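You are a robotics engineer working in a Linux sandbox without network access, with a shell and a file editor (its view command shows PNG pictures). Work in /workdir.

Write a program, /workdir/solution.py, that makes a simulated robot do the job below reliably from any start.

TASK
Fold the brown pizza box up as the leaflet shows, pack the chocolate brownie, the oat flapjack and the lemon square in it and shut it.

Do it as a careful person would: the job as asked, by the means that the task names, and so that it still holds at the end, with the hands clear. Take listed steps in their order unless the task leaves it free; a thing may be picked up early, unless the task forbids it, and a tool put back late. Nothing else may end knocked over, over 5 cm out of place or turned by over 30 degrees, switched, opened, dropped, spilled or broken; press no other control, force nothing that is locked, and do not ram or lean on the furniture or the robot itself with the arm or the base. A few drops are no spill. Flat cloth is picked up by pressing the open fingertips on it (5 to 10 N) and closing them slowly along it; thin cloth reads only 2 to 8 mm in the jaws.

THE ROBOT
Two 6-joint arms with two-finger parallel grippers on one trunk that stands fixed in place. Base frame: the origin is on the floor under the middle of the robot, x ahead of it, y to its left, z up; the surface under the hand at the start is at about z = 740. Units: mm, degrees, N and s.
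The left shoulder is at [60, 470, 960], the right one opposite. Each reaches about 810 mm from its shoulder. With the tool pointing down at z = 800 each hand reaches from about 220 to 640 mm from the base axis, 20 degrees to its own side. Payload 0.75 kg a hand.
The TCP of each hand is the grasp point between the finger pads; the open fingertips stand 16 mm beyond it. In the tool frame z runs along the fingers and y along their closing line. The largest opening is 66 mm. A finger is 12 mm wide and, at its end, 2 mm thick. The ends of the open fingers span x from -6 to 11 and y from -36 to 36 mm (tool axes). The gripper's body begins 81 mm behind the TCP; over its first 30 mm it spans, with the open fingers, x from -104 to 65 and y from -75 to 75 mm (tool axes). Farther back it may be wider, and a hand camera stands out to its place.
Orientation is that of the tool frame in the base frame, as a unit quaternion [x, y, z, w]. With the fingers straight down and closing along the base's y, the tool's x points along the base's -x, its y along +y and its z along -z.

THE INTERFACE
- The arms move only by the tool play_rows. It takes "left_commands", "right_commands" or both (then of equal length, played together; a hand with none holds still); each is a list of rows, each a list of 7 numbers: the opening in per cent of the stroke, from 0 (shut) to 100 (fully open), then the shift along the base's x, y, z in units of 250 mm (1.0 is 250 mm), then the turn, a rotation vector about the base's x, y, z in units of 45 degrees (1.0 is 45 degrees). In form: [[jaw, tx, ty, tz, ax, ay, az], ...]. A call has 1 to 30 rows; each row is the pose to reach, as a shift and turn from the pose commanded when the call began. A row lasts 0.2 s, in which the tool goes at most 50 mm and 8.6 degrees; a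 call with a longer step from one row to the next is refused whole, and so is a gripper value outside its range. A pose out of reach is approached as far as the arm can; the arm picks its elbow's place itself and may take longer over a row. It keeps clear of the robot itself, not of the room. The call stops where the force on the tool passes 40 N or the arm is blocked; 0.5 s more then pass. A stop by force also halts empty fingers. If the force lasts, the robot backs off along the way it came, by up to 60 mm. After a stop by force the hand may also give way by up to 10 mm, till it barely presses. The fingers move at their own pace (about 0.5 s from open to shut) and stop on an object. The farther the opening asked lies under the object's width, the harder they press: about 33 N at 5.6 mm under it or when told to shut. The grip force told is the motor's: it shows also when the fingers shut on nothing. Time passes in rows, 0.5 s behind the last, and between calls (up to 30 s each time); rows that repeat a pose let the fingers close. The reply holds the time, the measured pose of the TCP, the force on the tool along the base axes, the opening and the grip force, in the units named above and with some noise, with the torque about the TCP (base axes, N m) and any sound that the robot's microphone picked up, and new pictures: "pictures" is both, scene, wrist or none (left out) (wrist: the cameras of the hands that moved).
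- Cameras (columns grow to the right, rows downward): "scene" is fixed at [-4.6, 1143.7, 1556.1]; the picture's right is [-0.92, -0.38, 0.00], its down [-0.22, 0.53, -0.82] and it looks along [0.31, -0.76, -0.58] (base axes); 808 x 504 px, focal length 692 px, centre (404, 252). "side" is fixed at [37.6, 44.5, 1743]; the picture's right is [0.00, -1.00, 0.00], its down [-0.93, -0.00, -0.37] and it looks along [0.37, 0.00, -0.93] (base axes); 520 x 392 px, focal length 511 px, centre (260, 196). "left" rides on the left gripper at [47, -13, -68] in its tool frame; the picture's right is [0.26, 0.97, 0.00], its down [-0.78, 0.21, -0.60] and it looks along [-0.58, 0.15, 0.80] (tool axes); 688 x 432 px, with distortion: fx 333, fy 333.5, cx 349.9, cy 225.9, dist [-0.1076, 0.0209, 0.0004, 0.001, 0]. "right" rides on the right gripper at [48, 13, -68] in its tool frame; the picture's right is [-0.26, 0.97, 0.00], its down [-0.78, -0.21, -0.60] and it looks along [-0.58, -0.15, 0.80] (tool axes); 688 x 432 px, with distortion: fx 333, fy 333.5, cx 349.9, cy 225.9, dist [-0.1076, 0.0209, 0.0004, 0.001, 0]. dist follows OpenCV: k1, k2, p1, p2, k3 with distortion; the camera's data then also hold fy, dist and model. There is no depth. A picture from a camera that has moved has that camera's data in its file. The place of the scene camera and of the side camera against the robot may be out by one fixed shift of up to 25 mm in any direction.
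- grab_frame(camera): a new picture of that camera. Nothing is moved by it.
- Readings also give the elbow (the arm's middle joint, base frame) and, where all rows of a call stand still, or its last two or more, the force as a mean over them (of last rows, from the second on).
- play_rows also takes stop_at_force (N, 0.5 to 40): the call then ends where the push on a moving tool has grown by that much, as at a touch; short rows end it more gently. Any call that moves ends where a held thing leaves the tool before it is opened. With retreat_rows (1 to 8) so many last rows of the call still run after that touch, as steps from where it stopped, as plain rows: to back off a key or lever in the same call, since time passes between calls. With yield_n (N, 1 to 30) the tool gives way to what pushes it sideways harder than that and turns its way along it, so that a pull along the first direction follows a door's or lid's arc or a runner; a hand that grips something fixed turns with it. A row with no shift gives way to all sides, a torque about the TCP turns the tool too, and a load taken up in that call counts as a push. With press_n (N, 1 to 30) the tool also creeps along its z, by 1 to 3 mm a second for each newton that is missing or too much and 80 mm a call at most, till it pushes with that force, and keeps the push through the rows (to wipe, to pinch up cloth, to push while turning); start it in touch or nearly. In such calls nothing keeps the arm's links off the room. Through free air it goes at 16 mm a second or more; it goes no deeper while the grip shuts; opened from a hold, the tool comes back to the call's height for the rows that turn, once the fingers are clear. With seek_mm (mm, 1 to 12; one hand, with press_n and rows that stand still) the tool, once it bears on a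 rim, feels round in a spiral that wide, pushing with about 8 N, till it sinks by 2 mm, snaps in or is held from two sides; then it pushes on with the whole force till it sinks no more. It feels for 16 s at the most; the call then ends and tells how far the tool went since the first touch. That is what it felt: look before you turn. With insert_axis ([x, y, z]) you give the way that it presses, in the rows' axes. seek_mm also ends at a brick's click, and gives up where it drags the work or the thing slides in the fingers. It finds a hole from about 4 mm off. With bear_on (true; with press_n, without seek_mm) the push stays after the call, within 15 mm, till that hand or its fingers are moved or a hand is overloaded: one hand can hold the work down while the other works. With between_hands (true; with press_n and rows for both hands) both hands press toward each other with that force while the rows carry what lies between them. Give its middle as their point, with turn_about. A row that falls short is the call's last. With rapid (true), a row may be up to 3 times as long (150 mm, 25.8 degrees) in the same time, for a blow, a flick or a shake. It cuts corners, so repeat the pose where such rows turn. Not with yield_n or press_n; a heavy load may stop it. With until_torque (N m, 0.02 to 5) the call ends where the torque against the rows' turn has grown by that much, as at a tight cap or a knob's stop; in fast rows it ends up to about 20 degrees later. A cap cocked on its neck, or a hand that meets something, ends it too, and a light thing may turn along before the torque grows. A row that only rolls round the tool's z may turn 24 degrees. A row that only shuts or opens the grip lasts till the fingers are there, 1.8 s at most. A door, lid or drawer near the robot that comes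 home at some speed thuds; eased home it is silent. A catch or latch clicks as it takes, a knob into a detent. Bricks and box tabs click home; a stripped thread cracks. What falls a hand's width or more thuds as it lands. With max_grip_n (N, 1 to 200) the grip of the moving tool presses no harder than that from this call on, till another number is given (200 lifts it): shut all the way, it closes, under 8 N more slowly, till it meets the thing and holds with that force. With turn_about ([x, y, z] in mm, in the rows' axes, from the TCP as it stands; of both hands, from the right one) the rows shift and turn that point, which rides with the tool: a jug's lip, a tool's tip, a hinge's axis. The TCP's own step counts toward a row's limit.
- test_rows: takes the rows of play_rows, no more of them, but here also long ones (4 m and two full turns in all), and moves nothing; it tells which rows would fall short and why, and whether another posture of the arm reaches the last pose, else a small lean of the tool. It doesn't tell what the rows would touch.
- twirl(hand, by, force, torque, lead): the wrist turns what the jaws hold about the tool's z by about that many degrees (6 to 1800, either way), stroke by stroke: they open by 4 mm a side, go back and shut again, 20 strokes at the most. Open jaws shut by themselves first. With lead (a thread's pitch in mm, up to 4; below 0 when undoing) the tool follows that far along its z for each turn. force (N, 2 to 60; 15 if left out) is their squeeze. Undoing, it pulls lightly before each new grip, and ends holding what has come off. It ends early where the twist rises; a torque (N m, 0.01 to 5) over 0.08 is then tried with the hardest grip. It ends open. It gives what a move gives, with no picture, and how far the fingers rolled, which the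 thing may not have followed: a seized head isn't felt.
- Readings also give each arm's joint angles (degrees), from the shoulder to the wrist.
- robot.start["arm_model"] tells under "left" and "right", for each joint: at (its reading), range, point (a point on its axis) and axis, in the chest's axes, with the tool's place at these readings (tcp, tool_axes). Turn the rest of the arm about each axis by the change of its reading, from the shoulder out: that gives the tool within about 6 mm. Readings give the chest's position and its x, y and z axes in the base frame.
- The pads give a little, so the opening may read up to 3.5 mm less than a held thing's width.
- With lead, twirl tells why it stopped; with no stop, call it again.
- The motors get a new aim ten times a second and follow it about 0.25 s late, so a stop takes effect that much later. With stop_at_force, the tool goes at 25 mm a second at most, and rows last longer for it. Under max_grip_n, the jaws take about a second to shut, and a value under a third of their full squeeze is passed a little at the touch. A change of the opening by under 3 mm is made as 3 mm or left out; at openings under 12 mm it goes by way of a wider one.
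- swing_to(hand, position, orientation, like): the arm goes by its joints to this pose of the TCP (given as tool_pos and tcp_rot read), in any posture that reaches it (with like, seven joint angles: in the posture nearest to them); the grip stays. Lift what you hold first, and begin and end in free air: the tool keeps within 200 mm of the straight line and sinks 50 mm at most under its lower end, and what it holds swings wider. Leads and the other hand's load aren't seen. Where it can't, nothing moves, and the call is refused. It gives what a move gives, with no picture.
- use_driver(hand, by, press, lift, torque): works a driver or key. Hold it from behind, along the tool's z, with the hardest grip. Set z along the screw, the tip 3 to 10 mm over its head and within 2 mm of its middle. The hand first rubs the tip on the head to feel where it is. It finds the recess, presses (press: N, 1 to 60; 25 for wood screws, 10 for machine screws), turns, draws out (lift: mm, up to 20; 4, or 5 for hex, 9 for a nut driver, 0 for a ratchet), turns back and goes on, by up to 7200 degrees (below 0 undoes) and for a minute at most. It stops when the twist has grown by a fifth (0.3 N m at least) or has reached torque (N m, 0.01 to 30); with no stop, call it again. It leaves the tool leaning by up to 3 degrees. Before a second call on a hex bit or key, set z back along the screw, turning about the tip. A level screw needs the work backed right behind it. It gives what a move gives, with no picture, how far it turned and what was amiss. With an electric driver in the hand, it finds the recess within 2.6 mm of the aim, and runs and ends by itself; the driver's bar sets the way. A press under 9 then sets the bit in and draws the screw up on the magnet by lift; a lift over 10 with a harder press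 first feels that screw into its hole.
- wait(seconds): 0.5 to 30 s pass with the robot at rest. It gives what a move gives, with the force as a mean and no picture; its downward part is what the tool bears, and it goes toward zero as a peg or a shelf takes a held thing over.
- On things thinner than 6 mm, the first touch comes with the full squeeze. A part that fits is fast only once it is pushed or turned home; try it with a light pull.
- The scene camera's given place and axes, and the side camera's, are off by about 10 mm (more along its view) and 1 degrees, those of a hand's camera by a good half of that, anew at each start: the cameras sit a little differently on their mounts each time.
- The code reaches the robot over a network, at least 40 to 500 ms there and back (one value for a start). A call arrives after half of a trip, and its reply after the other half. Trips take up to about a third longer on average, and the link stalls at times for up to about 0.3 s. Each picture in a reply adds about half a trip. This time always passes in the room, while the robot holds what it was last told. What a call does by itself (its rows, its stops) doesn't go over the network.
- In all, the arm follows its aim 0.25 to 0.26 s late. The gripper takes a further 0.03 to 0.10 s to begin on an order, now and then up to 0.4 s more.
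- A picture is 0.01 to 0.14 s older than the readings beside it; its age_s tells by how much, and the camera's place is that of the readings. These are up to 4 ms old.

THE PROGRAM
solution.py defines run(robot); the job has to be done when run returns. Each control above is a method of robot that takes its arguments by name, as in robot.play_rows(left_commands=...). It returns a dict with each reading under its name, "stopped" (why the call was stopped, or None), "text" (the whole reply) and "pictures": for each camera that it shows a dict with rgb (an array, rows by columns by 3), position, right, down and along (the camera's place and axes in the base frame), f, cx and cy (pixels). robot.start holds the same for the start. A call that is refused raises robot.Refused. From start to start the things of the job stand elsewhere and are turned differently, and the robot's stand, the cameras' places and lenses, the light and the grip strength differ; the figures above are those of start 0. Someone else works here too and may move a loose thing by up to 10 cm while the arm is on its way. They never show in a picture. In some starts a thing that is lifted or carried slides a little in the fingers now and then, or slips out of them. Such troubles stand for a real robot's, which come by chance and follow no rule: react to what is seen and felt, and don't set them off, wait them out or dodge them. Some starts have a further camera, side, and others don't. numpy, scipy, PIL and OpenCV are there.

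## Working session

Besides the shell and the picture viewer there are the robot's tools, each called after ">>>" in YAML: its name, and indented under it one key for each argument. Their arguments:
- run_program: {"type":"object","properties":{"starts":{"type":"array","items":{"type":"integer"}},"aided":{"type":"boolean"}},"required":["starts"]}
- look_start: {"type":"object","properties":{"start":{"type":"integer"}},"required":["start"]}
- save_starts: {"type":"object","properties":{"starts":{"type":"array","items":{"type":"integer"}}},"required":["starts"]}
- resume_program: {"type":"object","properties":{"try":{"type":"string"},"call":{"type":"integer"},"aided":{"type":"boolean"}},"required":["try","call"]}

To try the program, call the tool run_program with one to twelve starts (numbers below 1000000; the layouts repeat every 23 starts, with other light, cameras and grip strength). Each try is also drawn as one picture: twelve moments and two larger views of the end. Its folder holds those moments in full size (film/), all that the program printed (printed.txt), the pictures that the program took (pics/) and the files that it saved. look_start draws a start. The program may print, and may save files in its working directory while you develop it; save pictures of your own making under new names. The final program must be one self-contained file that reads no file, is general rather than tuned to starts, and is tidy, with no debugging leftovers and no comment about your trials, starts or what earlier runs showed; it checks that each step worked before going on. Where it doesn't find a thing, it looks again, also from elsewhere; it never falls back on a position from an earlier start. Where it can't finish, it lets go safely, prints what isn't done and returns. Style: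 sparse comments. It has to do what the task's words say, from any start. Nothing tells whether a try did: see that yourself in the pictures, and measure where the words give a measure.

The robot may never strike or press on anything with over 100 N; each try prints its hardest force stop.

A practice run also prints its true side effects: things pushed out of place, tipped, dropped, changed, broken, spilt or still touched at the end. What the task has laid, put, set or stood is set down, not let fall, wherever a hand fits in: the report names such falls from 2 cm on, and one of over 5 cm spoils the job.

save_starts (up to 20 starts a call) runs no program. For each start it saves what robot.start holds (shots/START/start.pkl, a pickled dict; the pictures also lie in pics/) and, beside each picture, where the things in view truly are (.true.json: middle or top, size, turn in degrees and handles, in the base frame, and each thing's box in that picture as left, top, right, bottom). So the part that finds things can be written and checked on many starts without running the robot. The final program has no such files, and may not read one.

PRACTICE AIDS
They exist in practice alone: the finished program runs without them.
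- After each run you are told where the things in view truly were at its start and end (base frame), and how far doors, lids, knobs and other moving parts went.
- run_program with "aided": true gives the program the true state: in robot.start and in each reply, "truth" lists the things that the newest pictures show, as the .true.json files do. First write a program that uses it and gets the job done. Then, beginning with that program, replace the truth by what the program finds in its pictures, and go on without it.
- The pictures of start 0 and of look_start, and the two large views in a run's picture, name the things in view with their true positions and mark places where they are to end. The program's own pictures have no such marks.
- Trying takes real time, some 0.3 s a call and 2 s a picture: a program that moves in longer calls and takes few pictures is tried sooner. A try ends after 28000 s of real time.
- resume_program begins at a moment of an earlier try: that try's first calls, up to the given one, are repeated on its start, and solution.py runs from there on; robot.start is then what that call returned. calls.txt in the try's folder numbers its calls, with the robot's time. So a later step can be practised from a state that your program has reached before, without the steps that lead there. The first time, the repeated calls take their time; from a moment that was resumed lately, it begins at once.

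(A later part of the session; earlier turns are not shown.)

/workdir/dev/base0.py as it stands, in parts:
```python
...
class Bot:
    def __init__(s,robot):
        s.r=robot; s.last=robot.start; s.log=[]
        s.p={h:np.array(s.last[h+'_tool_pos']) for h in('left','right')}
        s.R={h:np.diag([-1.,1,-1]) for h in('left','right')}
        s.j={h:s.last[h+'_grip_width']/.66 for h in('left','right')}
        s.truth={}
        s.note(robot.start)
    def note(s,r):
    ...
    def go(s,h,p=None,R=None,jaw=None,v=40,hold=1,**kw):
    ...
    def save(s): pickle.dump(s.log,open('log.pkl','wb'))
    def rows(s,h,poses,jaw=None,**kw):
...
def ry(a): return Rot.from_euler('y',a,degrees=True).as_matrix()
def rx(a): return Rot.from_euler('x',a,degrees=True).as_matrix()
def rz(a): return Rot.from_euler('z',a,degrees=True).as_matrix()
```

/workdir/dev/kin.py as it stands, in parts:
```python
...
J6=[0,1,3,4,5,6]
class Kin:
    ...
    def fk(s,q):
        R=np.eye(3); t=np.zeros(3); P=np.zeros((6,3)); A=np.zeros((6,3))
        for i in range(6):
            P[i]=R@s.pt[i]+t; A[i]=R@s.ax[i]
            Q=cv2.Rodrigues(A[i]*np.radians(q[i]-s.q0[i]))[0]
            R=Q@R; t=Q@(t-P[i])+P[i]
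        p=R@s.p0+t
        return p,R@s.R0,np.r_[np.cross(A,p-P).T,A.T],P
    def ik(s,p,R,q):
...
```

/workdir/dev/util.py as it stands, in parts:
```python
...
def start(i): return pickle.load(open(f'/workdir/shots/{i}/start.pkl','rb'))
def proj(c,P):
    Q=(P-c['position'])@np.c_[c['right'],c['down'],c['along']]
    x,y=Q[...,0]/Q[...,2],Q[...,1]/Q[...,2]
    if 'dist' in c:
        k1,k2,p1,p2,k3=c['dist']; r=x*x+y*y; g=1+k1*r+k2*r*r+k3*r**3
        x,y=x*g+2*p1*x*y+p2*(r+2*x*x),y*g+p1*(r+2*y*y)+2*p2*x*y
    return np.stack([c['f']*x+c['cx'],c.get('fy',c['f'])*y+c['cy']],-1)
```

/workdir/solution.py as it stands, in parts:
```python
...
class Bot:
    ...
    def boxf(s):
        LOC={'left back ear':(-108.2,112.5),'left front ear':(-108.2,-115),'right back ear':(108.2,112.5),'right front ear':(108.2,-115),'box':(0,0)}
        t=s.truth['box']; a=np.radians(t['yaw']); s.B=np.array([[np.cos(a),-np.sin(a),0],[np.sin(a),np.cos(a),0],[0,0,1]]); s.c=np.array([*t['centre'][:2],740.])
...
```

```bash
cd /workdir/dev; cat > an4.py <<'E'
from kin import *
from util import proj
np.set_printoptions(precision=2)
M={(17,'left'):[0.67,4.63,-2.22,.2,.32,-.01],(17,'right'):[-9.78,.71,-.03,-.66,.06,-.2],(13,'left'):[.41,.41,3.14,-.12,.02,-.26],(13,'right'):[4.98,-7.06,-.92,-.68,-.15,-.14],(15,'left'):[-2.82,5.59,9.53,-.3,.09,.07],(15,'right'):[-7.77,-5.43,7.7,-.46,.09,-.2]}
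ims=[]
for (st,h),m in M.items():
    L=pickle.load(open(f'/workdir/runs/006_start{st}/log.pkl','rb'))
    rs=[r for r in L[1:148] if h in r.get('pictures',{})]
    im=np.percentile([r['pictures'][h]['rgb'] for r in rs],85,axis=0).astype(np.uint8)
    r=rs[0];c=r['pictures'][h];R=Rot.from_quat(r[h+'_tcp_rot']).as_matrix()
    p=R.T@(c['position']-r[h+'_tool_pos']);Rc=R.T@np.c_[c['right'],c['down'],c['along']]
    print(st,h,p,Rc.T.ravel(),c['f'],c['cx'],c['cy'],c['dist'])
    Rc=Rot.from_rotvec(m[3:],degrees=True).as_matrix()@Rc
    k=dict(c,position=p+m[:3],right=Rc[:,0],down=Rc[:,1],along=Rc[:,2])
    uv=proj(k,np.array([[0,33,16.],[0,-33,16],[0,33,0],[0,-33,0]]))
    big=cv2.resize(im[:,:,::-1],None,fx=2,fy=2,interpolation=cv2.INTER_CUBIC)
    for u in uv: cv2.circle(big,tuple((u*2).round().astype(int)),2,(0,0,255),-1)
    ims.append(big[220:560,340:1090])
cv2.imwrite('/workdir/tmp/a.png',np.vstack([np.hstack(ims[i:i+2]) for i in(0,2,4)]))
E
python3 an4.py
```

```text
17 left [ 47.66 -12.62 -68.18] [ 0.26  0.97 -0.   -0.77  0.2  -0.6  -0.58  0.15  0.8 ] 333.0 349.9 225.9 [-0.11  0.02  0.    0.    0.  ]
17 right [ 47.03  12.86 -67.21] [-0.26  0.97 -0.   -0.78 -0.21 -0.6  -0.58 -0.15  0.8 ] 333.0 349.9 225.9 [-0.11  0.02  0.    0.    0.  ]
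13 left [ 47.21 -12.97 -68.14] [ 0.26  0.97  0.   -0.78  0.21 -0.6  -0.58  0.15  0.8 ] 333.0 349.9 225.9 [-0.11  0.02  0.    0.    0.  ]
13 right [ 48.15  12.54 -67.74] [-0.26  0.97  0.   -0.78 -0.21 -0.6  -0.58 -0.15  0.8 ] 333.0 349.9 225.9 [-0.11  0.02  0.    0.    0.  ]
15 left [ 47.67 -12.34 -68.37] [ 0.26  0.97 -0.   -0.78  0.2  -0.6  -0.58  0.15  0.8 ] 333.0 349.9 225.9 [-0.11  0.02  0.    0.    0.  ]
15 right [ 47.23  12.3  -66.86] [-0.26  0.97  0.   -0.78 -0.2  -0.6  -0.58 -0.15  0.8 ] 333.0 349.9 225.9 [-0.11  0.02  0.    0.    0.  ]
```

View /workdir/tmp/a.png

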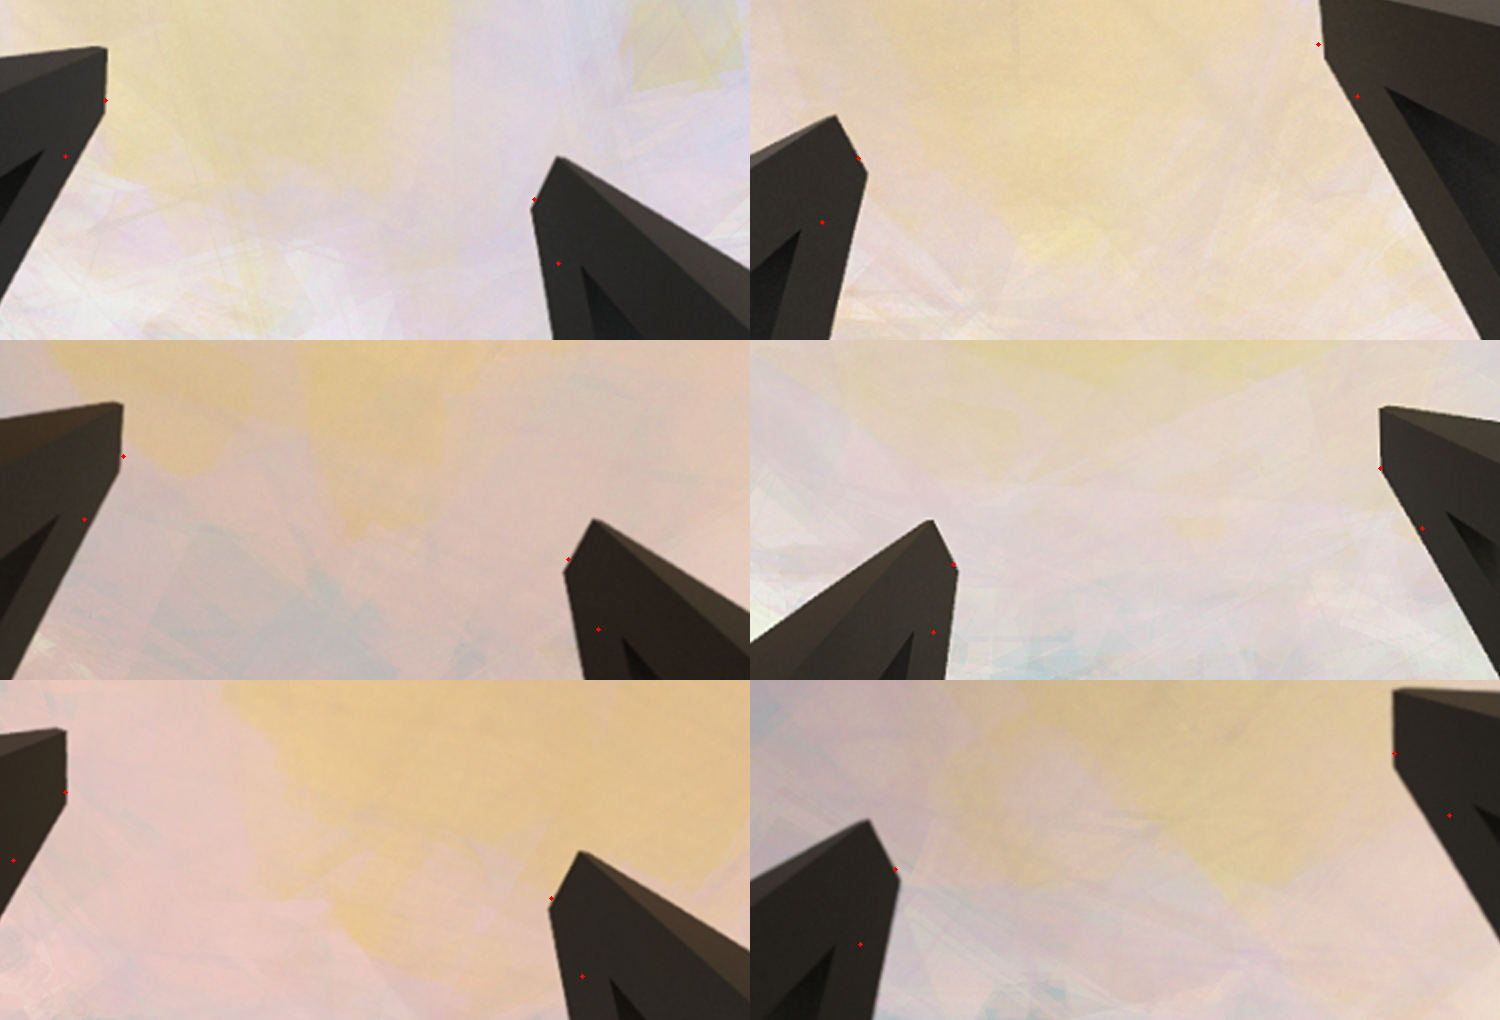

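```bash
cd /workdir; cat > dev/e4.py <<'E'
QUIET=True
def run(robot):
    b=Bot(robot)
    rng=np.random.default_rng(int(robot.start['left_tool_pos'][0]))
    K={h:Kin(robot.start['arm_model'][h],np.array([0,0,960.])) for h in('left','right')}
    D=np.diag([-1.,1,-1])
    for h,o,sg in(('left','right',1),('right','left',-1)):
        b.go(o,[330,-sg*400,1030],D)
        for p,R in (([400,150,900],D),([350,400,900],rz(70)@D),([420,-20,880],rx(-30)@ry(-20)@rz(40)@D),([380,100,900],rx(25)@ry(10)@rz(-60)@D),([500,300,900],ry(-25)@D)):
            p=np.array(p)*[1,sg,1]; M=np.diag([1,sg,1]); R=M@R@M
            r=b.note(robot.swing_to(hand=h,position=list(p),orientation=list(Rot.from_matrix(R).as_quat())))
            b.p[h],b.R[h]=p*1.,R; r['cmd']=b.log[-1]['cmd']=(h,p*1.,R); b.log[-1]['swing']=1
            q0,_=K[h].ik(p,R,np.array(r[h+'_joint angles'])[J6]); q=q0.copy()
            for k in range(10):
                if k<7: q1=q+np.where(abs(q-q0)>2,-np.sign(q-q0),rng.choice([-1,1],6))*rng.uniform(2,3.5,6); n=(2,5,10)[k%3]; d=np.sign(q1-q)
                else: q1=q+d*.3; n=2
                b.rows(h,[K[h].fk(q+(q1-q)*i/n)[:2] for i in range(1,n+1)]); b.log[-1].update(qc=q1,n=n,k=k,d=d); q=q1
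            b.note(robot.wait(seconds=5)); b.log[-1].update(qc=q,n=0,k=10,d=d,cmd=(h,0,0))
    b.save()
E
cat dev/base0.py dev/kin.py dev/e4.py > solution.py
```

```text
(no output)
```

>>> run_program:
  starts: [13,2]

```text
start 13: the program ran to its end; ended at 266 s after 122 calls; force stops 0; side effects: none; picture: runs/007_start13/film.png
truly, at the start (base frame, mm): brown pizza box middle [450.0, 52.0, 741.0], turned 17.0 degrees; chocolate brownie middle [497.0, -303.0, 758.0], turned -35.0 degrees; brown pizza box inside top [450.0, 54.0, 743.0], turned 17.0 degrees; oat flapjack middle [549.0, -242.0, 757.0], turned -45.0 degrees; lemon square middle [601.0, -182.0, 757.0], turned -38.0 degrees; brown pizza box left side middle [347.0, 20.0, 741.0], turned to 0.0 degrees (shut 90.0, open 0.0); brown pizza box left back ear middle [314.0, 128.0, 741.0], turned to 0.0 degrees (shut 90.0, open 0.0); brown pizza box left front ear middle [380.0, -90.0, 741.0], turned to -0.0 degrees (shut 90.0, open 0.0); brown pizza box back wall middle [417.0, 160.0, 741.0], turned to -0.0 degrees (shut 90.0, open 0.0); brown pizza box left lid wing middle [290.0, 238.0, 741.0], turned to 0.0 degrees (shut 90.0, open 0.0); brown pizza box front wall middle [483.0, -56.0, 741.0], turned to -0.0 degrees (shut 90.0, open 0.0); brown pizza box inner wall middle [499.0, -108.0, 741.0], turned to 0.0 degrees (shut 90.0, open 0.0); brown pizza box wall top middle [491.0, -83.0, 741.0], turned to -0.0 degrees (shut 90.0, open 0.0); brown pizza box lid middle [385.0, 264.0, 741.0], turned to -0.0 degrees (shut 90.0, open 0.0); brown pizza box right side middle [553.0, 84.0, 741.0], turned to 0.0 degrees (shut 90.0, open 0.0); white serving board middle [549.0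, -242.0, 744.0], turned -41.0 degrees
truly, at the end (base frame, mm): brown pizza box middle [450.0, 52.0, 741.0], turned 17.0 degrees; chocolate brownie middle [497.0, -303.0, 758.0], turned -35.0 degrees; brown pizza box inside top [450.0, 54.0, 743.0], turned 17.0 degrees; oat flapjack middle [549.0, -242.0, 757.0], turned -45.0 degrees; lemon square middle [601.0, -182.0, 757.0], turned -38.0 degrees; white serving board middle [549.0, -242.0, 744.0], turned -41.0 degrees; brown pizza box inner wall middle [499.0, -108.0, 741.0], turned to 0.0 degrees (shut 90.0, open 0.0); brown pizza box wall top middle [491.0, -83.0, 741.0], turned to -0.0 degrees (shut 90.0, open 0.0); brown pizza box left front ear middle [380.0, -90.0, 741.0], turned to -0.0 degrees (shut 90.0, open 0.0); brown pizza box front wall middle [483.0, -56.0, 741.0], turned to -0.0 degrees (shut 90.0, open 0.0); brown pizza box lid flap middle [355.0, 362.0, 741.0], turned to 0.0 degrees (shut 90.0, open 0.0); brown pizza box lid middle [385.0, 264.0, 741.0], turned to -0.0 degrees (shut 90.0, open 0.0); brown pizza box right front ear middle [587.0, -26.0, 741.0], turned to -0.0 degrees (shut 90.0, open 0.0); brown pizza box left lid wing middle [290.0, 238.0, 741.0], turned to 0.0 degrees (shut 90.0, open 0.0); brown pizza box right lid wing middle [478.0, 295.0, 741.0], turned to 0.0 degrees (shut 90.0, open 0.0); brown pizza box left side middle [347.0, 20.0, 741.0], turned to 0.0 degrees (shut 90.0, open 0.0)
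truly, parts that move: brown pizza box left side turns from 90 (shut) to 0 (open) degrees: 0 at the start, 0 to 0 on the way, 0 at the end; brown pizza box left back ear turns from 90 (shut) to 0 (open) degrees: 0 at the start, 0 to 0 on the way, 0 at the end; brown pizza box left front ear turns from 90 (shut) to 0 (open) degrees: -0 at the start, -0 to -0 on the way, -0 at the end; brown pizza box back wall turns from 90 (shut) to 0 (open) degrees: -0 at the start, -0 to -0 on the way, -0 at the end; brown pizza box left lid wing turns from 90 (shut) to 0 (open) degrees: 0 at the start, 0 to 0 on the way, 0 at the end; brown pizza box front wall turns from 90 (shut) to 0 (open) degrees: -0 at the start, -0 to -0 on the way, -0 at the end; brown pizza box inner wall turns from 90 (shut) to 0 (open) degrees: 0 at the start, 0 to 0 on the way, 0 at the end; brown pizza box wall top turns from 90 (shut) to 0 (open) degrees: -0 at the start, -0 to -0 on the way, -0 at the end

start 2: the program crashed; ended at 0 s after 1 calls; force stops 0; side effects: none; picture: runs/007_start2/film.png
truly, at the start (base frame, mm): brown pizza box middle [450.0, 213.0, 741.0], turned -1.0 degrees; chocolate brownie middle [446.0, -92.0, 758.0], turned -124.0 degrees; brown pizza box inside top [450.0, 215.0, 743.0], turned -1.0 degrees; oat flapjack middle [507.0, -143.0, 757.0], turned -134.0 degrees; lemon square middle [569.0, -194.0, 757.0], turned -127.0 degrees; white serving board middle [507.0, -143.0, 744.0], turned -130.0 degrees; brown pizza box left side middle [342.0, 216.0, 741.0], turned to 0.0 degrees (shut 90.0, open 0.0); brown pizza box left front ear middle [339.0, 101.0, 741.0], turned to -0.0 degrees (shut 90.0, open 0.0); brown pizza box inner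 wall middle [446.0, 46.0, 741.0], turned to 0.0 degrees (shut 90.0, open 0.0); brown pizza box wall top middle [447.0, 73.0, 741.0], turned to -0.0 degrees (shut 90.0, open 0.0); brown pizza box front wall middle [447.0, 100.0, 741.0], turned to -0.0 degrees (shut 90.0, open 0.0); brown pizza box left back ear middle [344.0, 328.0, 741.0], turned to 0.0 degrees (shut 90.0, open 0.0); brown pizza box back wall middle [452.0, 327.0, 741.0], turned to -0.0 degrees (shut 90.0, open 0.0); brown pizza box right side middle [558.0, 211.0, 741.0], turned to 0.0 degrees (shut 90.0, open 0.0); brown pizza box right front ear middle [555.0, 96.0, 741.0], turned to -0.0 degrees (shut 90.0, open 0.0); brown pizza box left lid wing middle [357.0, 440.0, 741.0], turned to 0.0 degrees (shut 90.0, open 0.0)
truly, at the end (base frame, mm): brown pizza box middle [450.0, 213.0, 741.0], turned -1.0 degrees; chocolate brownie middle [446.0, -92.0, 758.0], turned -124.0 degrees; brown pizza box inside top [450.0, 215.0, 743.0], turned -1.0 degrees; oat flapjack middle [507.0, -143.0, 757.0], turned -134.0 degrees; lemon square middle [569.0, -194.0, 757.0], turned -127.0 degrees; white serving board middle [507.0, -143.0, 744.0], turned -130.0 degrees; brown pizza box left side middle [342.0, 216.0, 741.0], turned to 0.0 degrees (shut 90.0, open 0.0); brown pizza box left front ear middle [339.0, 101.0, 741.0], turned to -0.0 degrees (shut 90.0, open 0.0); brown pizza box inner wall middle [446.0, 46.0, 741.0], turned to 0.0 degrees (shut 90.0, open 0.0); brown pizza box wall top middle [447.0, 73.0, 741.0], turned to -0.0 degrees (shut 90.0, open 0.0); brown pizza box front wall middle [447.0, 100.0, 741.0], turned to -0.0 degrees (shut 90.0, open 0.0); brown pizza box left back ear middle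 [344.0, 328.0, 741.0], turned to 0.0 degrees (shut 90.0, open 0.0); brown pizza box back wall middle [452.0, 327.0, 741.0], turned to -0.0 degrees (shut 90.0, open 0.0); brown pizza box right side middle [558.0, 211.0, 741.0], turned to 0.0 degrees (shut 90.0, open 0.0); brown pizza box right front ear middle [555.0, 96.0, 741.0], turned to -0.0 degrees (shut 90.0, open 0.0); brown pizza box left lid wing middle [357.0, 440.0, 741.0], turned to 0.0 degrees (shut 90.0, open 0.0)
truly, parts that move: brown pizza box left side turns from 90 (shut) to 0 (open) degrees: 0 at the start, 0 to 0 on the way, 0 at the end; brown pizza box left front ear turns from 90 (shut) to 0 (open) degrees: -0 at the start, -0 to -0 on the way, -0 at the end; brown pizza box inner wall turns from 90 (shut) to 0 (open) degrees: 0 at the start, 0 to 0 on the way, 0 at the end; brown pizza box wall top turns from 90 (shut) to 0 (open) degrees: -0 at the start, -0 to -0 on the way, -0 at the end; brown pizza box front wall turns from 90 (shut) to 0 (open) degrees: -0 at the start, -0 to -0 on the way, -0 at the end; brown pizza box left back ear turns from 90 (shut) to 0 (open) degrees: 0 at the start, 0 to 0 on the way, 0 at the end; brown pizza box back wall turns from 90 (shut) to 0 (open) degrees: -0 at the start, -0 to -0 on the way, -0 at the end; brown pizza box right side turns from 90 (shut) to 0 (open) degrees: 0 at the start, 0 to 0 on the way, 0 at the end
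Traceback (most recent call last):
  File "solution.py", line 104, in run
    b.go(o,[330,-sg*400,1030],D)
    ~~~~^^^^^^^^^^^^^^^^^^^^^^^^
  File "solution.py", line 37, in go
    r=s.note(s.r.play_rows(**{h+'_commands':rows},**kw))
             ~~~~~~~~~~~~~^^^^^^^^^^^^^^^^^^^^^^^^^^^^^
Refused: 100.15151515151514 is not a number from 0 to 100
```

```bash
cd /workdir/dev; sed -i "s|s.j={h:s.last\[h+'_grip_width'\]/.66|s.j={h:min(100,s.last[h+'_grip_width']/.66)|" base0.py; cat > an5.py <<'E'
from kin import *
np.set_printoptions(precision=2)
L=pickle.load(open(f'/workdir/runs/007_start13/log.pkl','rb'))
Ks={h:Kin(L[0]['arm_model'][h],np.array([0,0,960.])) for h in('left','right')}
for h in Ks:
  K=Ks[h];grp=[]
  for r in L[1:]:
    if r.get('swing') and r['cmd'][0]==h:
        grp.append([]);print(h,'swing err',np.array(r[h+'_tool_pos'])-r['cmd'][1])
    if 'qc' in r and r['cmd'][0]==h:
        q=np.array(r[h+'_joint angles'])[J6];q,_=K.ik(np.array(r[h+'_tool_pos']),Rot.from_quat(r[h+'_tcp_rot']).as_matrix(),q)
        grp[-1].append((r['qc']-q,r['d'],r['n'],r['k'],q,np.array(r[h+'_force']),np.array(r[h+'_wrist_torque'])))
  for gi,g in enumerate(grp):
    e=np.array([x[0] for x in g[:7]]);d=np.array([x[1] for x in g[:7]])
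    hi=np.array([e[d[:,j]>0,j].mean() for j in range(6)]);lo=np.array([e[d[:,j]<0,j].mean() for j in range(6)])
    print(' q',g[0][4].round(),'mid',(hi+lo)/2,'f',(hi-lo)/2,'sd',(e-np.where(d>0,hi,lo)).std(0))
    if gi==0:
        for x in g: print('    ',x[2],x[1].astype(int),x[0],x[5],x[6])
E
python3 an5.py
```

```text
left swing err [-0.9  1.3 -4.4]
left swing err [-1.6 -0.8 -5.4]
left swing err [ -6.2   3.7 -10.6]
left swing err [-3.8  0.3 -6.8]
left swing err [ -3.5   0.3 -14.5]
 q [40. 29. 82. -3. 73. 46.] mid [ 0.01 -1.01 -0.53  0.05 -0.01 -0.04] f [0.05 0.82 0.39 0.3  0.16 0.22] sd [0.09 0.06 0.12 0.06 0.13 0.12]
     2 [-1  1 -1 -1  1  1] [-0.07 -0.3  -0.68 -0.21 -0.12  0.21] [-6.4  6.7 -0.5] [-0.16 -0.08  0.02]
     5 [ 1 -1  1  1 -1 -1] [ 0.07 -1.85 -0.14  0.32 -0.09 -0.33] [ 8.9 -7.2 -1.1] [ 0.17  0.07 -0.05]
     10 [ 1  1  1 -1  1 -1] [ 0.24 -0.21 -0.11 -0.23  0.22 -0.01] [ 2.6 -0.2  1.7] [-0.17 -0.07  0.02]
     2 [-1  1 -1  1 -1  1] [-0.02 -0.11 -1.03  0.3  -0.2   0.22] [-6.2  5.4  1.4] [ 0.2   0.08 -0.05]
     5 [-1 -1  1 -1  1  1] [-0.06 -1.78 -0.22 -0.31  0.31  0.12] [ 8.  -7.4 -2.8] [-0.08  0.01  0.07]
     10 [ 1 -1  1  1 -1 -1] [ 0.02 -1.84 -0.08  0.49 -0.24 -0.3 ] [ 8.7 -7.7 -1.6] [ 0.23  0.08 -0.07]
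     2 [ 1  1 -1  1  1 -1] [-0.1  -0.12 -1.04  0.31  0.21 -0.4 ] [-5.6  7.8 -0.1] [-0.04 -0.17 -0.05]
     2 [ 1  1 -1  1  1 -1] [ 0.05  0.08 -1.25  0.27  0.52 -0.26] [-4.4  6.7  1.5] [ 0.04 -0.08 -0.04]
     2 [ 1  1 -1  1  1 -1] [ 0.1  -0.3  -0.74  0.16 -0.05 -0.45] [-6.   7.1  0.7] [-0.07 -0.19 -0.01]
     2 [ 1  1 -1  1  1 -1] [ 0.26 -0.18 -1.02  0.04  0.29 -0.15] [-5.8  5.7  0.3] [-0.01 -0.09  0.  ]
     0 [ 1  1 -1  1  1 -1] [ 0.2  -0.25 -0.82  0.12  0.26 -0.25] [-4.1  4.7  1.1] [-0.05 -0.09 -0.03]
 q [ 11.  -3. 123.   3.  60.  81.] mid [-0.01 -0.58 -0.46 -0.11 -0.   -0.01] f [0.25 0.55 0.34 0.28 0.11 0.19] sd [0.11 0.17 0.22 0.12 0.19 0.19]
 q [57. 34. 79. -3. 32. 95.] mid [ 0.   -1.27 -0.48 -0.14 -0.07 -0.07] f [ 0.08  0.89  0.33  0.09  0.36 -0.09] sd [0.12 0.16 0.3  0.3  0.19 0.39]
 q [ 54.  56.  43.  -5. 109.  -5.] mid [-0.01 -1.21 -0.56 -0.23  0.09 -0.03] f [-0.    1.19  0.06  0.18  0.16 -0.  ] sd [0.14 0.23 0.52 0.05 0.34 0.14]
 q [ 28.  18. 108. -14.  41.  40.] mid [ 0.   -0.96 -0.38 -0.12 -0.07  0.06] f [0.2  0.74 0.46 0.1  0.39 0.1 ] sd [0.15 0.11 0.26 0.22 0.24 0.24]
right swing err [-4.8 -3.9 -6.3]
right swing err [-1.7 -0.1 -5.9]
right swing err [ -5.8  -4.2 -10. ]
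right swing err [-0.5 -1.9 -6.8]
right swing err [ -2.8  -0.6 -14. ]
 q [40. 26. 87.  3. 72. 41.] mid [-0.01 -1.07 -0.44 -0.05 -0.04 -0.05] f [0.13 0.77 0.38 0.21 0.19 0.18] sd [0.09 0.07 0.14 0.11 0.1  0.07]
     2 [-1 -1  1  1  1 -1] [-0.15 -1.85 -0.06  0.25  0.36 -0.25] [ 7.  6. -2.] [ 0.08 -0.24  0.04]
     5 [ 1  1 -1 -1 -1  1] [ 0.07 -0.29 -0.84 -0.26 -0.2   0.03] [-5.2 -5.3  0.9] [-0.12  0.23 -0.05]
     10 [ 1  1  1  1 -1  1] [ 0.27 -0.33 -0.15  0.03 -0.2   0.24] [0.8 1.1 3.6] [-0.2  0.1  0.1]
     2 [-1 -1 -1 -1  1  1] [-0.05 -1.94 -0.69 -0.07  0.05  0.16] [ 1.4  1.7 -4.3] [ 0.23 -0.13 -0.02]
     5 [ 1 -1  1 -1  1 -1] [ 0.15 -1.88  0.04 -0.28  0.04 -0.17] [ 6.1  7.1 -2.9] [ 0.24 -0.09 -0.02]
     10 [-1  1 -1  1 -1  1] [-0.23 -0.29 -0.67  0.21 -0.27  0.08] [-4.5 -4.3  1.4] [-0.24  0.15  0.06]
     2 [ 1 -1 -1 -1 -1 -1] [-0.01 -1.7  -1.09 -0.42 -0.26 -0.28] [ 1.9  1.8 -3.3] [-0.14  0.22 -0.02]
     2 [ 1 -1 -1 -1 -1 -1] [ 0.18 -1.68 -0.84 -0.23 -0.28 -0.04] [ 2.2  2.5 -3.8] [-0.11  0.25 -0.05]
     2 [ 1 -1 -1 -1 -1 -1] [-0.01 -1.88 -0.78  0.1  -0.17 -0.36] [ 1.6  1.9 -3.4] [-0.13  0.21 -0.06]
     2 [ 1 -1 -1 -1 -1 -1] [ 0.24 -2.14 -0.39 -0.27 -0.36  0.12] [ 3.7  3.9 -2.4] [-0.13  0.23 -0.02]
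     0 [ 1 -1 -1 -1 -1 -1] [ 0.18 -1.89 -0.45 -0.27 -0.07  0.18] [ 4.7  3.4 -2. ] [-0.06  0.15 -0.01]
 q [ 17.   0. 128.  -2.  55.  87.] mid [-0.11 -0.53 -0.44  0.13 -0.01 -0.16] f [0.23 0.51 0.37 0.27 0.23 0.19] sd [0.04 0.02 0.11 0.08 0.13 0.15]
 q [ 51.  34.  78.  -2.  31. 101.] mid [ 0.04 -1.29 -0.44 -0.17 -0.07  0.18] f [0.03 0.99 0.27 0.18 0.26 0.17] sd [0.13 0.11 0.16 0.21 0.15 0.18]
 q [ 50.  55.  44. -10. 110. -10.] mid [ 0.05 -1.08 -0.91 -0.03  0.41 -0.1 ] f [0.05 1.04 0.2  0.21 0.24 0.19] sd [0.14 0.29 0.55 0.08 0.35 0.1 ]
 q [ 28.  14. 108. -20.  40.  39.] mid [ 0.01 -0.9  -0.48 -0.11 -0.08  0.13] f [0.14 0.6  0.38 0.27 0.18 0.19] sd [0.05 0.08 0.19 0.12 0.16 0.18]
```

```bash
cd /workdir/dev; cat > core.py <<'E'
import numpy as np
import cv2
from scipy.spatial.transform import Rotation as Rot

X, Y, Z = np.eye(3)
TABLE = 740.0
JOINTS = [0, 1, 3, 4, 5, 6]
STIFF = np.array([2.5, 4.6, 5.0, 0.6, 0.7, 0.2])


class Trouble(Exception):
    pass


def vec(*a):
    return np.array(a, float)


def unit(v):
    return np.asarray(v, float) / np.linalg.norm(v)


def spin(w):
    return cv2.Rodrigues(np.radians(np.asarray(w, float)))[0]


def turn(axis, deg):
    return spin(unit(axis) * deg)


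def rotvec(R):
    return Rot.from_matrix(R).as_rotvec(degrees=True)


def frame(z, y):
    z = unit(z)
    y = unit(y - z * (y @ z))
    return np.c_[np.cross(y, z), y, z]


class Arm:
    def __init__(self, rig, name):
        self.rig, self.name = rig, name
        start = rig.robot.start
        m = start['arm_model'][name]
        chest = vec(0, 0, round(start['chest position'][2], -1))
        self.q0 = np.array(m['at'])[JOINTS]
        self.range = np.array(m['range'])[JOINTS]
        self.points = np.array(m['point'])[JOINTS] + chest
        self.axes = np.array([unit(a) for a in np.array(m['axis'])[JOINTS]])
        self.p0 = np.array(m['tcp']) + chest
        self.R0 = Rot.from_matrix(np.array(m['tool_axes']).T).as_matrix()
        self.offset, self.shift = np.zeros(6), np.zeros(3)
        self.jaw = 66.0
        self.slip = np.zeros(6)
        self.push = np.zeros(3)
        self.cmd = None
        self.aim = None

    def chain(self, q):
        R, t = np.eye(3), np.zeros(3)
        P, A = np.zeros((6, 3)), np.zeros((6, 3))
        for i in range(6):
            P[i], A[i] = R @ self.points[i] + t, R @ self.axes[i]
            Q = spin(A[i] * (q[i] - self.q0[i]))
            R, t = Q @ R, Q @ (t - P[i]) + P[i]
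        return R @ self.p0 + t, R @ self.R0, P, A

    def solve(self, p, R, q):
        q = np.array(q, float)
        for _ in range(30):
            p1, R1, P, A = self.chain(q)
            e = np.r_[p - p1, 3.5 * rotvec(R @ R1.T)]
            if np.abs(e).max() < 0.02:
                break
            J = np.r_[np.cross(A, p1 - P).T * np.pi / 180, 3.5 * A.T]
            d = J.T @ np.linalg.solve(J @ J.T + 0.002 * np.eye(6), e)
            q = np.clip(q + d * min(1, 25 / np.abs(d).max()), *self.range.T)
        return q, np.linalg.norm(e)

    def read(self, reply=None):
        r = reply or self.rig.last
        R = Rot.from_quat(r[self.name + '_tcp_rot']).as_matrix()
        q = np.array(r[self.name + '_joint angles'])[JOINTS]
        return self.solve(np.array(r[self.name + '_tool_pos']), R, q)[0]

    def pose(self):
        p, R, _, _ = self.chain(self.read() + self.offset)
        return p + self.shift, R

    def at(self, point):
        p, R = self.pose()
        return p + R @ point

    def width(self):
        return self.rig.last[self.name + '_grip_width']

    def lead(self, q, slip, push):
        """How far the motors' aims must lie beyond the joints, against weight, friction and a push."""
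        p, R, P, A = self.chain(q)
        mass = p - 110 * R[:, 2]
        sag = np.zeros(6)
        sag[1] = (np.cross(A[1], mass - P[1])[2] + np.cross(A[1], P[2] - P[1])[2]) / 800
        sag[2] = np.cross(A[2], mass - P[2])[2] / 600
        friction = vec(0.14, 0.05 + 0.75 * abs(sag[1]), 0.37, 0.2, 0.2, 0.17)
        return sag + friction * slip + np.cross(A, p + 16 * R[:, 2] - P) @ push / 1000 / STIFF

    def swing(self, p, R):
        self.rig.note(self.rig.robot.swing_to(hand=self.name, position=list(p), orientation=list(Rot.from_matrix(R).as_quat())))
        self.cmd = p, R
        self.aim = self.pose()
        self.slip, self.push = np.zeros(6), np.zeros(3)

    def move(self, *goals, speed=40.0, rate=7.0, point=np.zeros(3), push=None, jaw=None, rest=0, **options):
        """Takes a point of the tool along true poses (p, R[, push[, jaw]]); speed and rate count per row."""
        p, R = self.aim
        p, f = p + R @ point, self.push
        jaw = self.jaw if jaw is None else jaw
        steps = []
        for goal in goals:
            p1, R1 = goal[0], R if goal[1] is None else goal[1]
            f1 = goal[2] if len(goal) > 2 else np.zeros(3) if push is None else push
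            j0, jaw = jaw, goal[3] if len(goal) > 3 else jaw
            w = rotvec(R1 @ R.T)
            n = int(np.ceil(max(1e-3, np.linalg.norm(p1 - p) / speed, np.linalg.norm(p1 - R1 @ point - p + R @ point) / 40,
                                np.linalg.norm(w) / rate, np.linalg.norm(f1 - f) / 2.5)))
            for t in np.arange(1, n + 1) / n:
                Rt = spin(w * t) @ R
                steps.append((p + (p1 - p) * t - Rt @ point, Rt, f + (f1 - f) * t, j0 + (jaw - j0) * t))
            p, R, f = p1, R1, f1
        q = self.read() + self.offset
        poses = []
        for pt, Rt, ft, jt in steps + steps[-1:] * rest:
            q1, miss = self.solve(pt - self.shift, Rt, q)
            if miss > 2:
                raise Trouble(f'the {self.name} hand cannot reach {pt.round()}')
            self.slip = np.clip(self.slip + (q1 - q) / 0.15, -1, 1)
            q = q1
            poses.append((*self.chain(q - self.offset + self.lead(q, self.slip, ft))[:2], jt))
        self.aim, self.push = steps[-1][:2], f
        return self.play(poses, **options)

    def play(self, poses, pictures='none', **options):
        p, R = self.cmd
        rows = []
        for p1, R1, jaw in poses:
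            w = rotvec(R1 @ R.T)
            n = int(np.ceil(max(1e-3, np.linalg.norm(p1 - p) / 49, np.linalg.norm(w) / 8.4)))
            rows += [(p + (p1 - p) * k / n, spin(w * k / n) @ R, jaw) for k in range(1, n + 1)]
            p, R = p1, R1
        for i in range(0, len(rows), 30):
            p, R = self.cmd
            part = rows[i:i + 30]
            commands = [[float(np.clip(j / 0.66, 0, 100)), *((a - p) / 250), *(rotvec(B @ R.T) / 45)] for a, B, j in part]
            reply = self.rig.note(self.rig.robot.play_rows(
                **{self.name + '_commands': commands}, pictures=pictures if i + 30 >= len(rows) else 'none', **options))
            self.cmd, self.jaw = part[-1][:2], part[-1][2]
            short = [v for k, v in reply.items() if 'out of reach' in k]
            if reply['stopped'] or short:
                raise Trouble(f'the {self.name} hand was stopped: {reply["stopped"] or short[0]}')
        return reply

    def grip(self, jaw, rows=2, **options):
        return self.play([(*self.cmd, jaw)] * rows, **options)


class Rig:
    def __init__(self, robot):
        self.robot, self.last = robot, robot.start
        self.left, self.right = Arm(self, 'left'), Arm(self, 'right')

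    def note(self, reply):
        if 'left_tool_pos' in reply:
            self.last = reply
        return reply
E
cat > dbg.py <<'E'
import pickle
np.set_printoptions(suppress=True, precision=1, linewidth=200)
LOG=[]; TRUTH={}
_note=Rig.note
def note(s,r):
    LOG.append(dict(r,cmds={a.name:a.cmd for a in(s.left,s.right)}))
    for x in r.get('truth') or []: TRUTH[x['name'].replace('brown pizza ','').replace('box ','')]=x
    for k in r:
        if 'sound' in k or 'heard' in k: print('!!',k,r[k])
    return _note(s,r)
Rig.note=note
def rx(a): return turn(X,a)
def ry(a): return turn(Y,a)
def rz(a): return turn(Z,a)
DOWN=np.diag([-1.,1,-1])
class TB:
    def up(s):
        LOC={'left back ear':(-108.2,112.5),'left front ear':(-108.2,-115),'right back ear':(108.2,112.5),'right front ear':(108.2,-115),'box':(0,0)}
        t=TRUTH['box']; s.B=rz(t['yaw']); s.c=np.array([*t['centre'][:2],740.]); return s
    def __call__(s,*p): return s.c+s.B@np.array(p,float)
    def loc(s,p): return s.B.T@(p-s.c)
W=TB()
SH={'left side':'LS','right side':'RS','front wall':'FW','wall top':'WT','inner wall':'IW','back wall':'BW','lid':'LID','lid flap':'FL','left lid wing':'LW','right lid wing':'RW','left front ear':'LFE','right front ear':'RFE','left back ear':'LBE','right back ear':'RBE'}
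def show(a=None,point=None,tag=''):
    t=TRUTH; s=tag
    if a is not None: s+=f" {a.name[0]} {W.loc(a.at(point))} F{W.B.T@np.array(a.rig.last[a.name+'_force'])} w{a.width()}"
    if 'box' in t: s+=f" box {t['box']['centre']} {t['box']['yaw']} t{t['box']['tilt']} "+' '.join(f"{SH[n]}={x['now']}" for n,x in t.items() if abs(x.get('now',0))>.5)
    print(s)
def setup(robot,cal=None,swing=True):
    g=Rig(robot); g.note(robot.start)
    if cal:
        for a,c in zip((g.left,g.right),cal): a.offset=np.array(c[:6]);a.shift=np.array(c[6:])
    if swing:
        for a in(g.left,g.right): a.swing(a.chain(a.read())[0]+10*Z,a.chain(a.read())[1]); a.jaw=min(66,a.width())
    W.up(); return g
CAL17=([-0.3,-0.24,0.16,1.22,0.89,-0.61,3.6,0,-0.6],[0.05,-0.01,-0.06,-0.14,0.63,-0.83,1.7,-0.4,0.4])
def guard(f):
    def run(robot):
        try: f(robot)
        except Trouble as e: print('TROUBLE',e)
        finally: pickle.dump(LOG,open('log.pkl','wb'))
    return run
E
cat > e5.py <<'E'
@guard
def run(robot):
    g=setup(robot,CAL17); L,R=g.left,g.right
    tip=vec(3.5,0,16)
    # stiffness: press on the bare table
    P=vec(400,480,740)
    L.move((P+60*Z,DOWN),point=tip,jaw=0); L.move((P+8*Z,DOWN),point=tip,speed=15); show(L,tip)
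    L.move((P,DOWN),point=tip,speed=5); show(L,tip)
    for f in ([0,0,-8],[0,0,-16],[0,4,-16],[0,8,-16],[0,0,-16],[0,-4,-16],[0,-8,-16],[4,0,-16],[8,0,-16],[-4,0,-16],[-8,0,-16],[0,0,0]):
        r=L.move((P,DOWN),point=tip,push=vec(*f),rest=2); q=L.read(); qc,_=L.solve(*L.cmd,q); p,_,PP,A=L.chain(q)
        F=np.array(r['left_mean force']); tau=-(np.cross(A,p-PP)@F/1000+A@r['left_wrist_torque'])
        print(f,L.at(tip)-P,F,'dq',(qc-q).round(2).tolist(),'tau',tau.round(2).tolist())
    L.move((P+100*Z,DOWN),point=tip)
    Rr=frame([0.15,0.5,-.85],-X)
    R.move((W(10,-70,80),Rr),point=tip,jaw=0); R.move((W(10,-70,10),Rr),point=tip,speed=15); show(R,tip)
    R.move((W(10,-70,3),Rr),point=tip,speed=5); R.move((W(10,-70,3),Rr),point=tip,push=-20*Z);show(R,tip)
    f=vec(3.5,-33,16)
    for tilt,pre in((20,3),(20,6),(45,3),(45,6),(45,10)):
        Rl=W.B@ry(-tilt)@frame(-Z,X); n=W.B@X
        L.move((W(-142,60,50),Rl),point=f,jaw=66); L.move((W(-142,60,6),Rl),point=f,speed=12,pictures='wrist');W.up();show(L,f,f'{tilt} {pre}')
        L.move((W(-140,60,0),Rl),(W(-132,60,0),Rl),point=f,speed=3,push=-2*Z);show(L,f)
        L.move((W(-132,60,0),Rl),point=f,push=pre*n-Z,pictures='wrist');show(L,f)
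        for a in(5,12,25):
            t=np.radians(a);L.move((W(-84-48*np.cos(t),60,48*np.sin(t)),Rl),point=f,speed=2,push=pre*n,pictures='wrist');show(L,f)
        if TRUTH['left side']['now']>10: break
        L.move((W(-142,60,50),Rl),point=f)
    for a in(40,60,80,90,105,120):
        t=np.radians(a);L.move((W(-84-38*np.cos(t),60,38*np.sin(t)),Rl),point=f,speed=4,pictures='wrist');show(L,f)
        if a in(60,90,120):
            t=np.radians(a-45);L.move((W(-84-38*np.cos(t),60,38*np.sin(t)),Rl),point=f,speed=6,pictures='both');show(L,f,'back')
    L.move((W(-130,60,100),Rl),point=f,pictures='both');show(L,f)
    g.note(robot.wait(seconds=20));g.note(robot.grab_frame(camera='left'));show()
E
cat core.py dbg.py e5.py > ../solution.py
```

```text
(no output)
```

>>> run_program:
  starts: [17]
  aided: true

```text
start 17: the program ran to its end; ended at 21 s after 14 calls; force stops 1, the hardest at 45 N; side effects: none; picture: runs/008_start17/film.png
truly, at the start (base frame, mm): brown pizza box middle [465.0, 60.0, 741.0], turned -6.0 degrees; chocolate brownie middle [407.0, -283.0, 758.0], turned -52.0 degrees; brown pizza box inside top [465.0, 62.0, 743.0], turned -6.0 degrees; oat flapjack middle [476.0, -241.0, 757.0], turned -62.0 degrees; lemon square middle [544.0, -199.0, 757.0], turned -55.0 degrees; brown pizza box left side middle [357.0, 70.0, 741.0], turned to 0.0 degrees (shut 90.0, open 0.0); white serving board middle [476.0, -241.0, 744.0], turned -58.0 degrees; brown pizza box inner wall middle [449.0, -107.0, 741.0], turned to 0.0 degrees (shut 90.0, open 0.0); brown pizza box left back ear middle [368.0, 183.0, 741.0], turned to 0.0 degrees (shut 90.0, open 0.0); brown pizza box wall top middle [451.0, -80.0, 741.0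], turned to -0.0 degrees (shut 90.0, open 0.0); brown pizza box left front ear middle [346.0, -44.0, 741.0], turned to -0.0 degrees (shut 90.0, open 0.0); brown pizza box front wall middle [454.0, -53.0, 741.0], turned to -0.0 degrees (shut 90.0, open 0.0); brown pizza box back wall middle [476.0, 173.0, 741.0], turned to -0.0 degrees (shut 90.0, open 0.0); brown pizza box left lid wing middle [389.0, 293.0, 741.0], turned to 0.0 degrees (shut 90.0, open 0.0); brown pizza box right front ear middle [561.0, -65.0, 741.0], turned to -0.0 degrees (shut 90.0, open 0.0); brown pizza box lid middle [486.0, 280.0, 741.0], turned to 0.0 degrees (shut 90.0, open 0.0)
truly, at the end (base frame, mm): brown pizza box middle [465.0, 60.0, 741.0], turned -6.0 degrees; chocolate brownie middle [407.0, -283.0, 758.0], turned -52.0 degrees; brown pizza box inside top [465.0, 62.0, 743.0], turned -6.0 degrees; oat flapjack middle [476.0, -241.0, 757.0], turned -62.0 degrees; lemon square middle [544.0, -199.0, 757.0], turned -55.0 degrees; brown pizza box lid flap middle [497.0, 383.0, 741.0], turned to 0.0 degrees (shut 90.0, open 0.0); brown pizza box left lid wing middle [389.0, 293.0, 741.0], turned to 0.0 degrees (shut 90.0, open 0.0); brown pizza box lid middle [486.0, 280.0, 741.0], turned to 0.0 degrees (shut 90.0, open 0.0); brown pizza box right lid wing middle [584.0, 274.0, 741.0], turned to 0.0 degrees (shut 90.0, open 0.0); white serving board middle [476.0, -241.0, 744.0], turned -58.0 degrees; brown pizza box inner wall middle [449.0, -107.0, 741.0], turned to 0.0 degrees (shut 90.0, open 0.0); brown pizza box left back ear middle [368.0, 183.0, 741.0], turned to 0.0 degrees (shut 90.0, open 0.0); brown pizza box wall top middle [451.0, -80.0, 741.0], turned to -0.0 degrees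 (shut 90.0, open 0.0); brown pizza box left front ear middle [346.0, -44.0, 741.0], turned to -0.0 degrees (shut 90.0, open 0.0); brown pizza box front wall middle [454.0, -53.0, 741.0], turned to -0.0 degrees (shut 90.0, open 0.0); brown pizza box back wall middle [476.0, 173.0, 741.0], turned to -0.0 degrees (shut 90.0, open 0.0)
truly, parts that move: brown pizza box left side turns from 90 (shut) to 0 (open) degrees: 0 at the start, 0 to 0 on the way, 0 at the end; brown pizza box inner wall turns from 90 (shut) to 0 (open) degrees: 0 at the start, 0 to 0 on the way, 0 at the end; brown pizza box left back ear turns from 90 (shut) to 0 (open) degrees: 0 at the start, 0 to 0 on the way, 0 at the end; brown pizza box wall top turns from 90 (shut) to 0 (open) degrees: -0 at the start, -0 to -0 on the way, -0 at the end; brown pizza box left front ear turns from 90 (shut) to 0 (open) degrees: -0 at the start, -0 to -0 on the way, -0 at the end; brown pizza box front wall turns from 90 (shut) to 0 (open) degrees: -0 at the start, -0 to -0 on the way, -0 at the end; brown pizza box back wall turns from 90 (shut) to 0 (open) degrees: -0 at the start, -0 to -0 on the way, -0 at the end; brown pizza box left lid wing turns from 90 (shut) to 0 (open) degrees: 0 at the start, 0 to 0 on the way, 0 at the end
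 l [-109.5  410.8    7.8] F[2.5 0.6 3.2] w0.0 box [465.0, 60.0, 741.0] -6.0 t0 
 l [-110.6  411.6    0.4] F[-4.4 -0.4  6.6] w0.0 box [465.0, 60.0, 741.0] -6.0 t0 
[0, 0, -8] [-1.7  1.   0.2] [-6.8  0.2 17.2] dq [-0.05, 0.55, -0.42, 0.67, -0.51, -0.7] tau [0.08, 4.26, -0.49, 0.11, -1.57, 0.06]
[0, 0, -16] [-1.6  1.  -0. ] [-8.7  0.7 24.8] dq [0.18, 1.1, -0.19, 0.02, -0.5, -0.05] tau [0.35, 6.77, 0.19, 0.08, -1.64, -0.02]
[0, 4, -16] [-1.6  1.2 -0. ] [-9.7 -2.1 25.8] dq [-0.44, 1.09, -0.21, -0.11, -0.52, -0.58] tau [-0.52, 6.87, -0.16, -0.33, -1.85, -0.1]
[0, 8, -16] [-1.6  1.3 -0. ] [-11.9  -4.1  26.9] dq [-1.0, 1.09, -0.23, -0.67, -0.55, -0.33] tau [-1.2, 6.84, -0.96, -0.49, -2.24, -0.07]
[0, 0, -16] [-1.6  1.1 -0. ] [-11.3   0.2  26.3] dq [0.27, 1.06, -0.11, 0.24, -0.65, 0.4] tau [0.13, 6.82, -0.7, 0.16, -2.09, 0.08]
[0, -4, -16] [-1.5  1.  -0. ] [-4.7  3.7 28.1] dq [0.91, 0.99, -0.03, 0.81, -0.63, 0.62] tau [1.19, 8.3, 2.12, 0.58, -1.28, 0.13]
[0, -8, -16] [-1.6  0.8  0.1] [-5.8  5.6 23.8] dq [1.66, 0.92, 0.08, 0.73, -0.62, 0.44] tau [1.92, 7.15, 1.5, 0.71, -0.93, 0.05]
[4, 0, -16] [-1.5  1.1 -0.1] [-11.    0.3  28.1] dq [0.27, 0.71, -0.32, 0.09, -1.72, -0.66] tau [0.37, 6.94, -0.82, -0.05, -2.58, -0.13]
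TROUBLE the left hand was stopped: stopped in row 4 (left hand): the force on the tool passed its limit at 45 N (the readings are from after the stop); the commanded pose is now the measured one
```

```bash
cd /workdir; head -32 $(ls -d runs/* | tail -1)/printed.txt
```

```text
 l [-109.5  410.8    7.8] F[2.5 0.6 3.2] w0.0 box [465.0, 60.0, 741.0] -6.0 t0 
 l [-110.6  411.6    0.4] F[-4.4 -0.4  6.6] w0.0 box [465.0, 60.0, 741.0] -6.0 t0 
[0, 0, -8] [-1.7  1.   0.2] [-6.8  0.2 17.2] dq [-0.05, 0.55, -0.42, 0.67, -0.51, -0.7] tau [0.08, 4.26, -0.49, 0.11, -1.57, 0.06]
[0, 0, -16] [-1.6  1.  -0. ] [-8.7  0.7 24.8] dq [0.18, 1.1, -0.19, 0.02, -0.5, -0.05] tau [0.35, 6.77, 0.19, 0.08, -1.64, -0.02]
[0, 4, -16] [-1.6  1.2 -0. ] [-9.7 -2.1 25.8] dq [-0.44, 1.09, -0.21, -0.11, -0.52, -0.58] tau [-0.52, 6.87, -0.16, -0.33, -1.85, -0.1]
[0, 8, -16] [-1.6  1.3 -0. ] [-11.9  -4.1  26.9] dq [-1.0, 1.09, -0.23, -0.67, -0.55, -0.33] tau [-1.2, 6.84, -0.96, -0.49, -2.24, -0.07]
[0, 0, -16] [-1.6  1.1 -0. ] [-11.3   0.2  26.3] dq [0.27, 1.06, -0.11, 0.24, -0.65, 0.4] tau [0.13, 6.82, -0.7, 0.16, -2.09, 0.08]
[0, -4, -16] [-1.5  1.  -0. ] [-4.7  3.7 28.1] dq [0.91, 0.99, -0.03, 0.81, -0.63, 0.62] tau [1.19, 8.3, 2.12, 0.58, -1.28, 0.13]
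[0, -8, -16] [-1.6  0.8  0.1] [-5.8  5.6 23.8] dq [1.66, 0.92, 0.08, 0.73, -0.62, 0.44] tau [1.92, 7.15, 1.5, 0.71, -0.93, 0.05]
[4, 0, -16] [-1.5  1.1 -0.1] [-11.    0.3  28.1] dq [0.27, 0.71, -0.32, 0.09, -1.72, -0.66] tau [0.37, 6.94, -0.82, -0.05, -2.58, -0.13]
TROUBLE the left hand was stopped: stopped in row 4 (left hand): the force on the tool passed its limit at 45 N (the readings are from after the stop); the commanded pose is now the measured one
```

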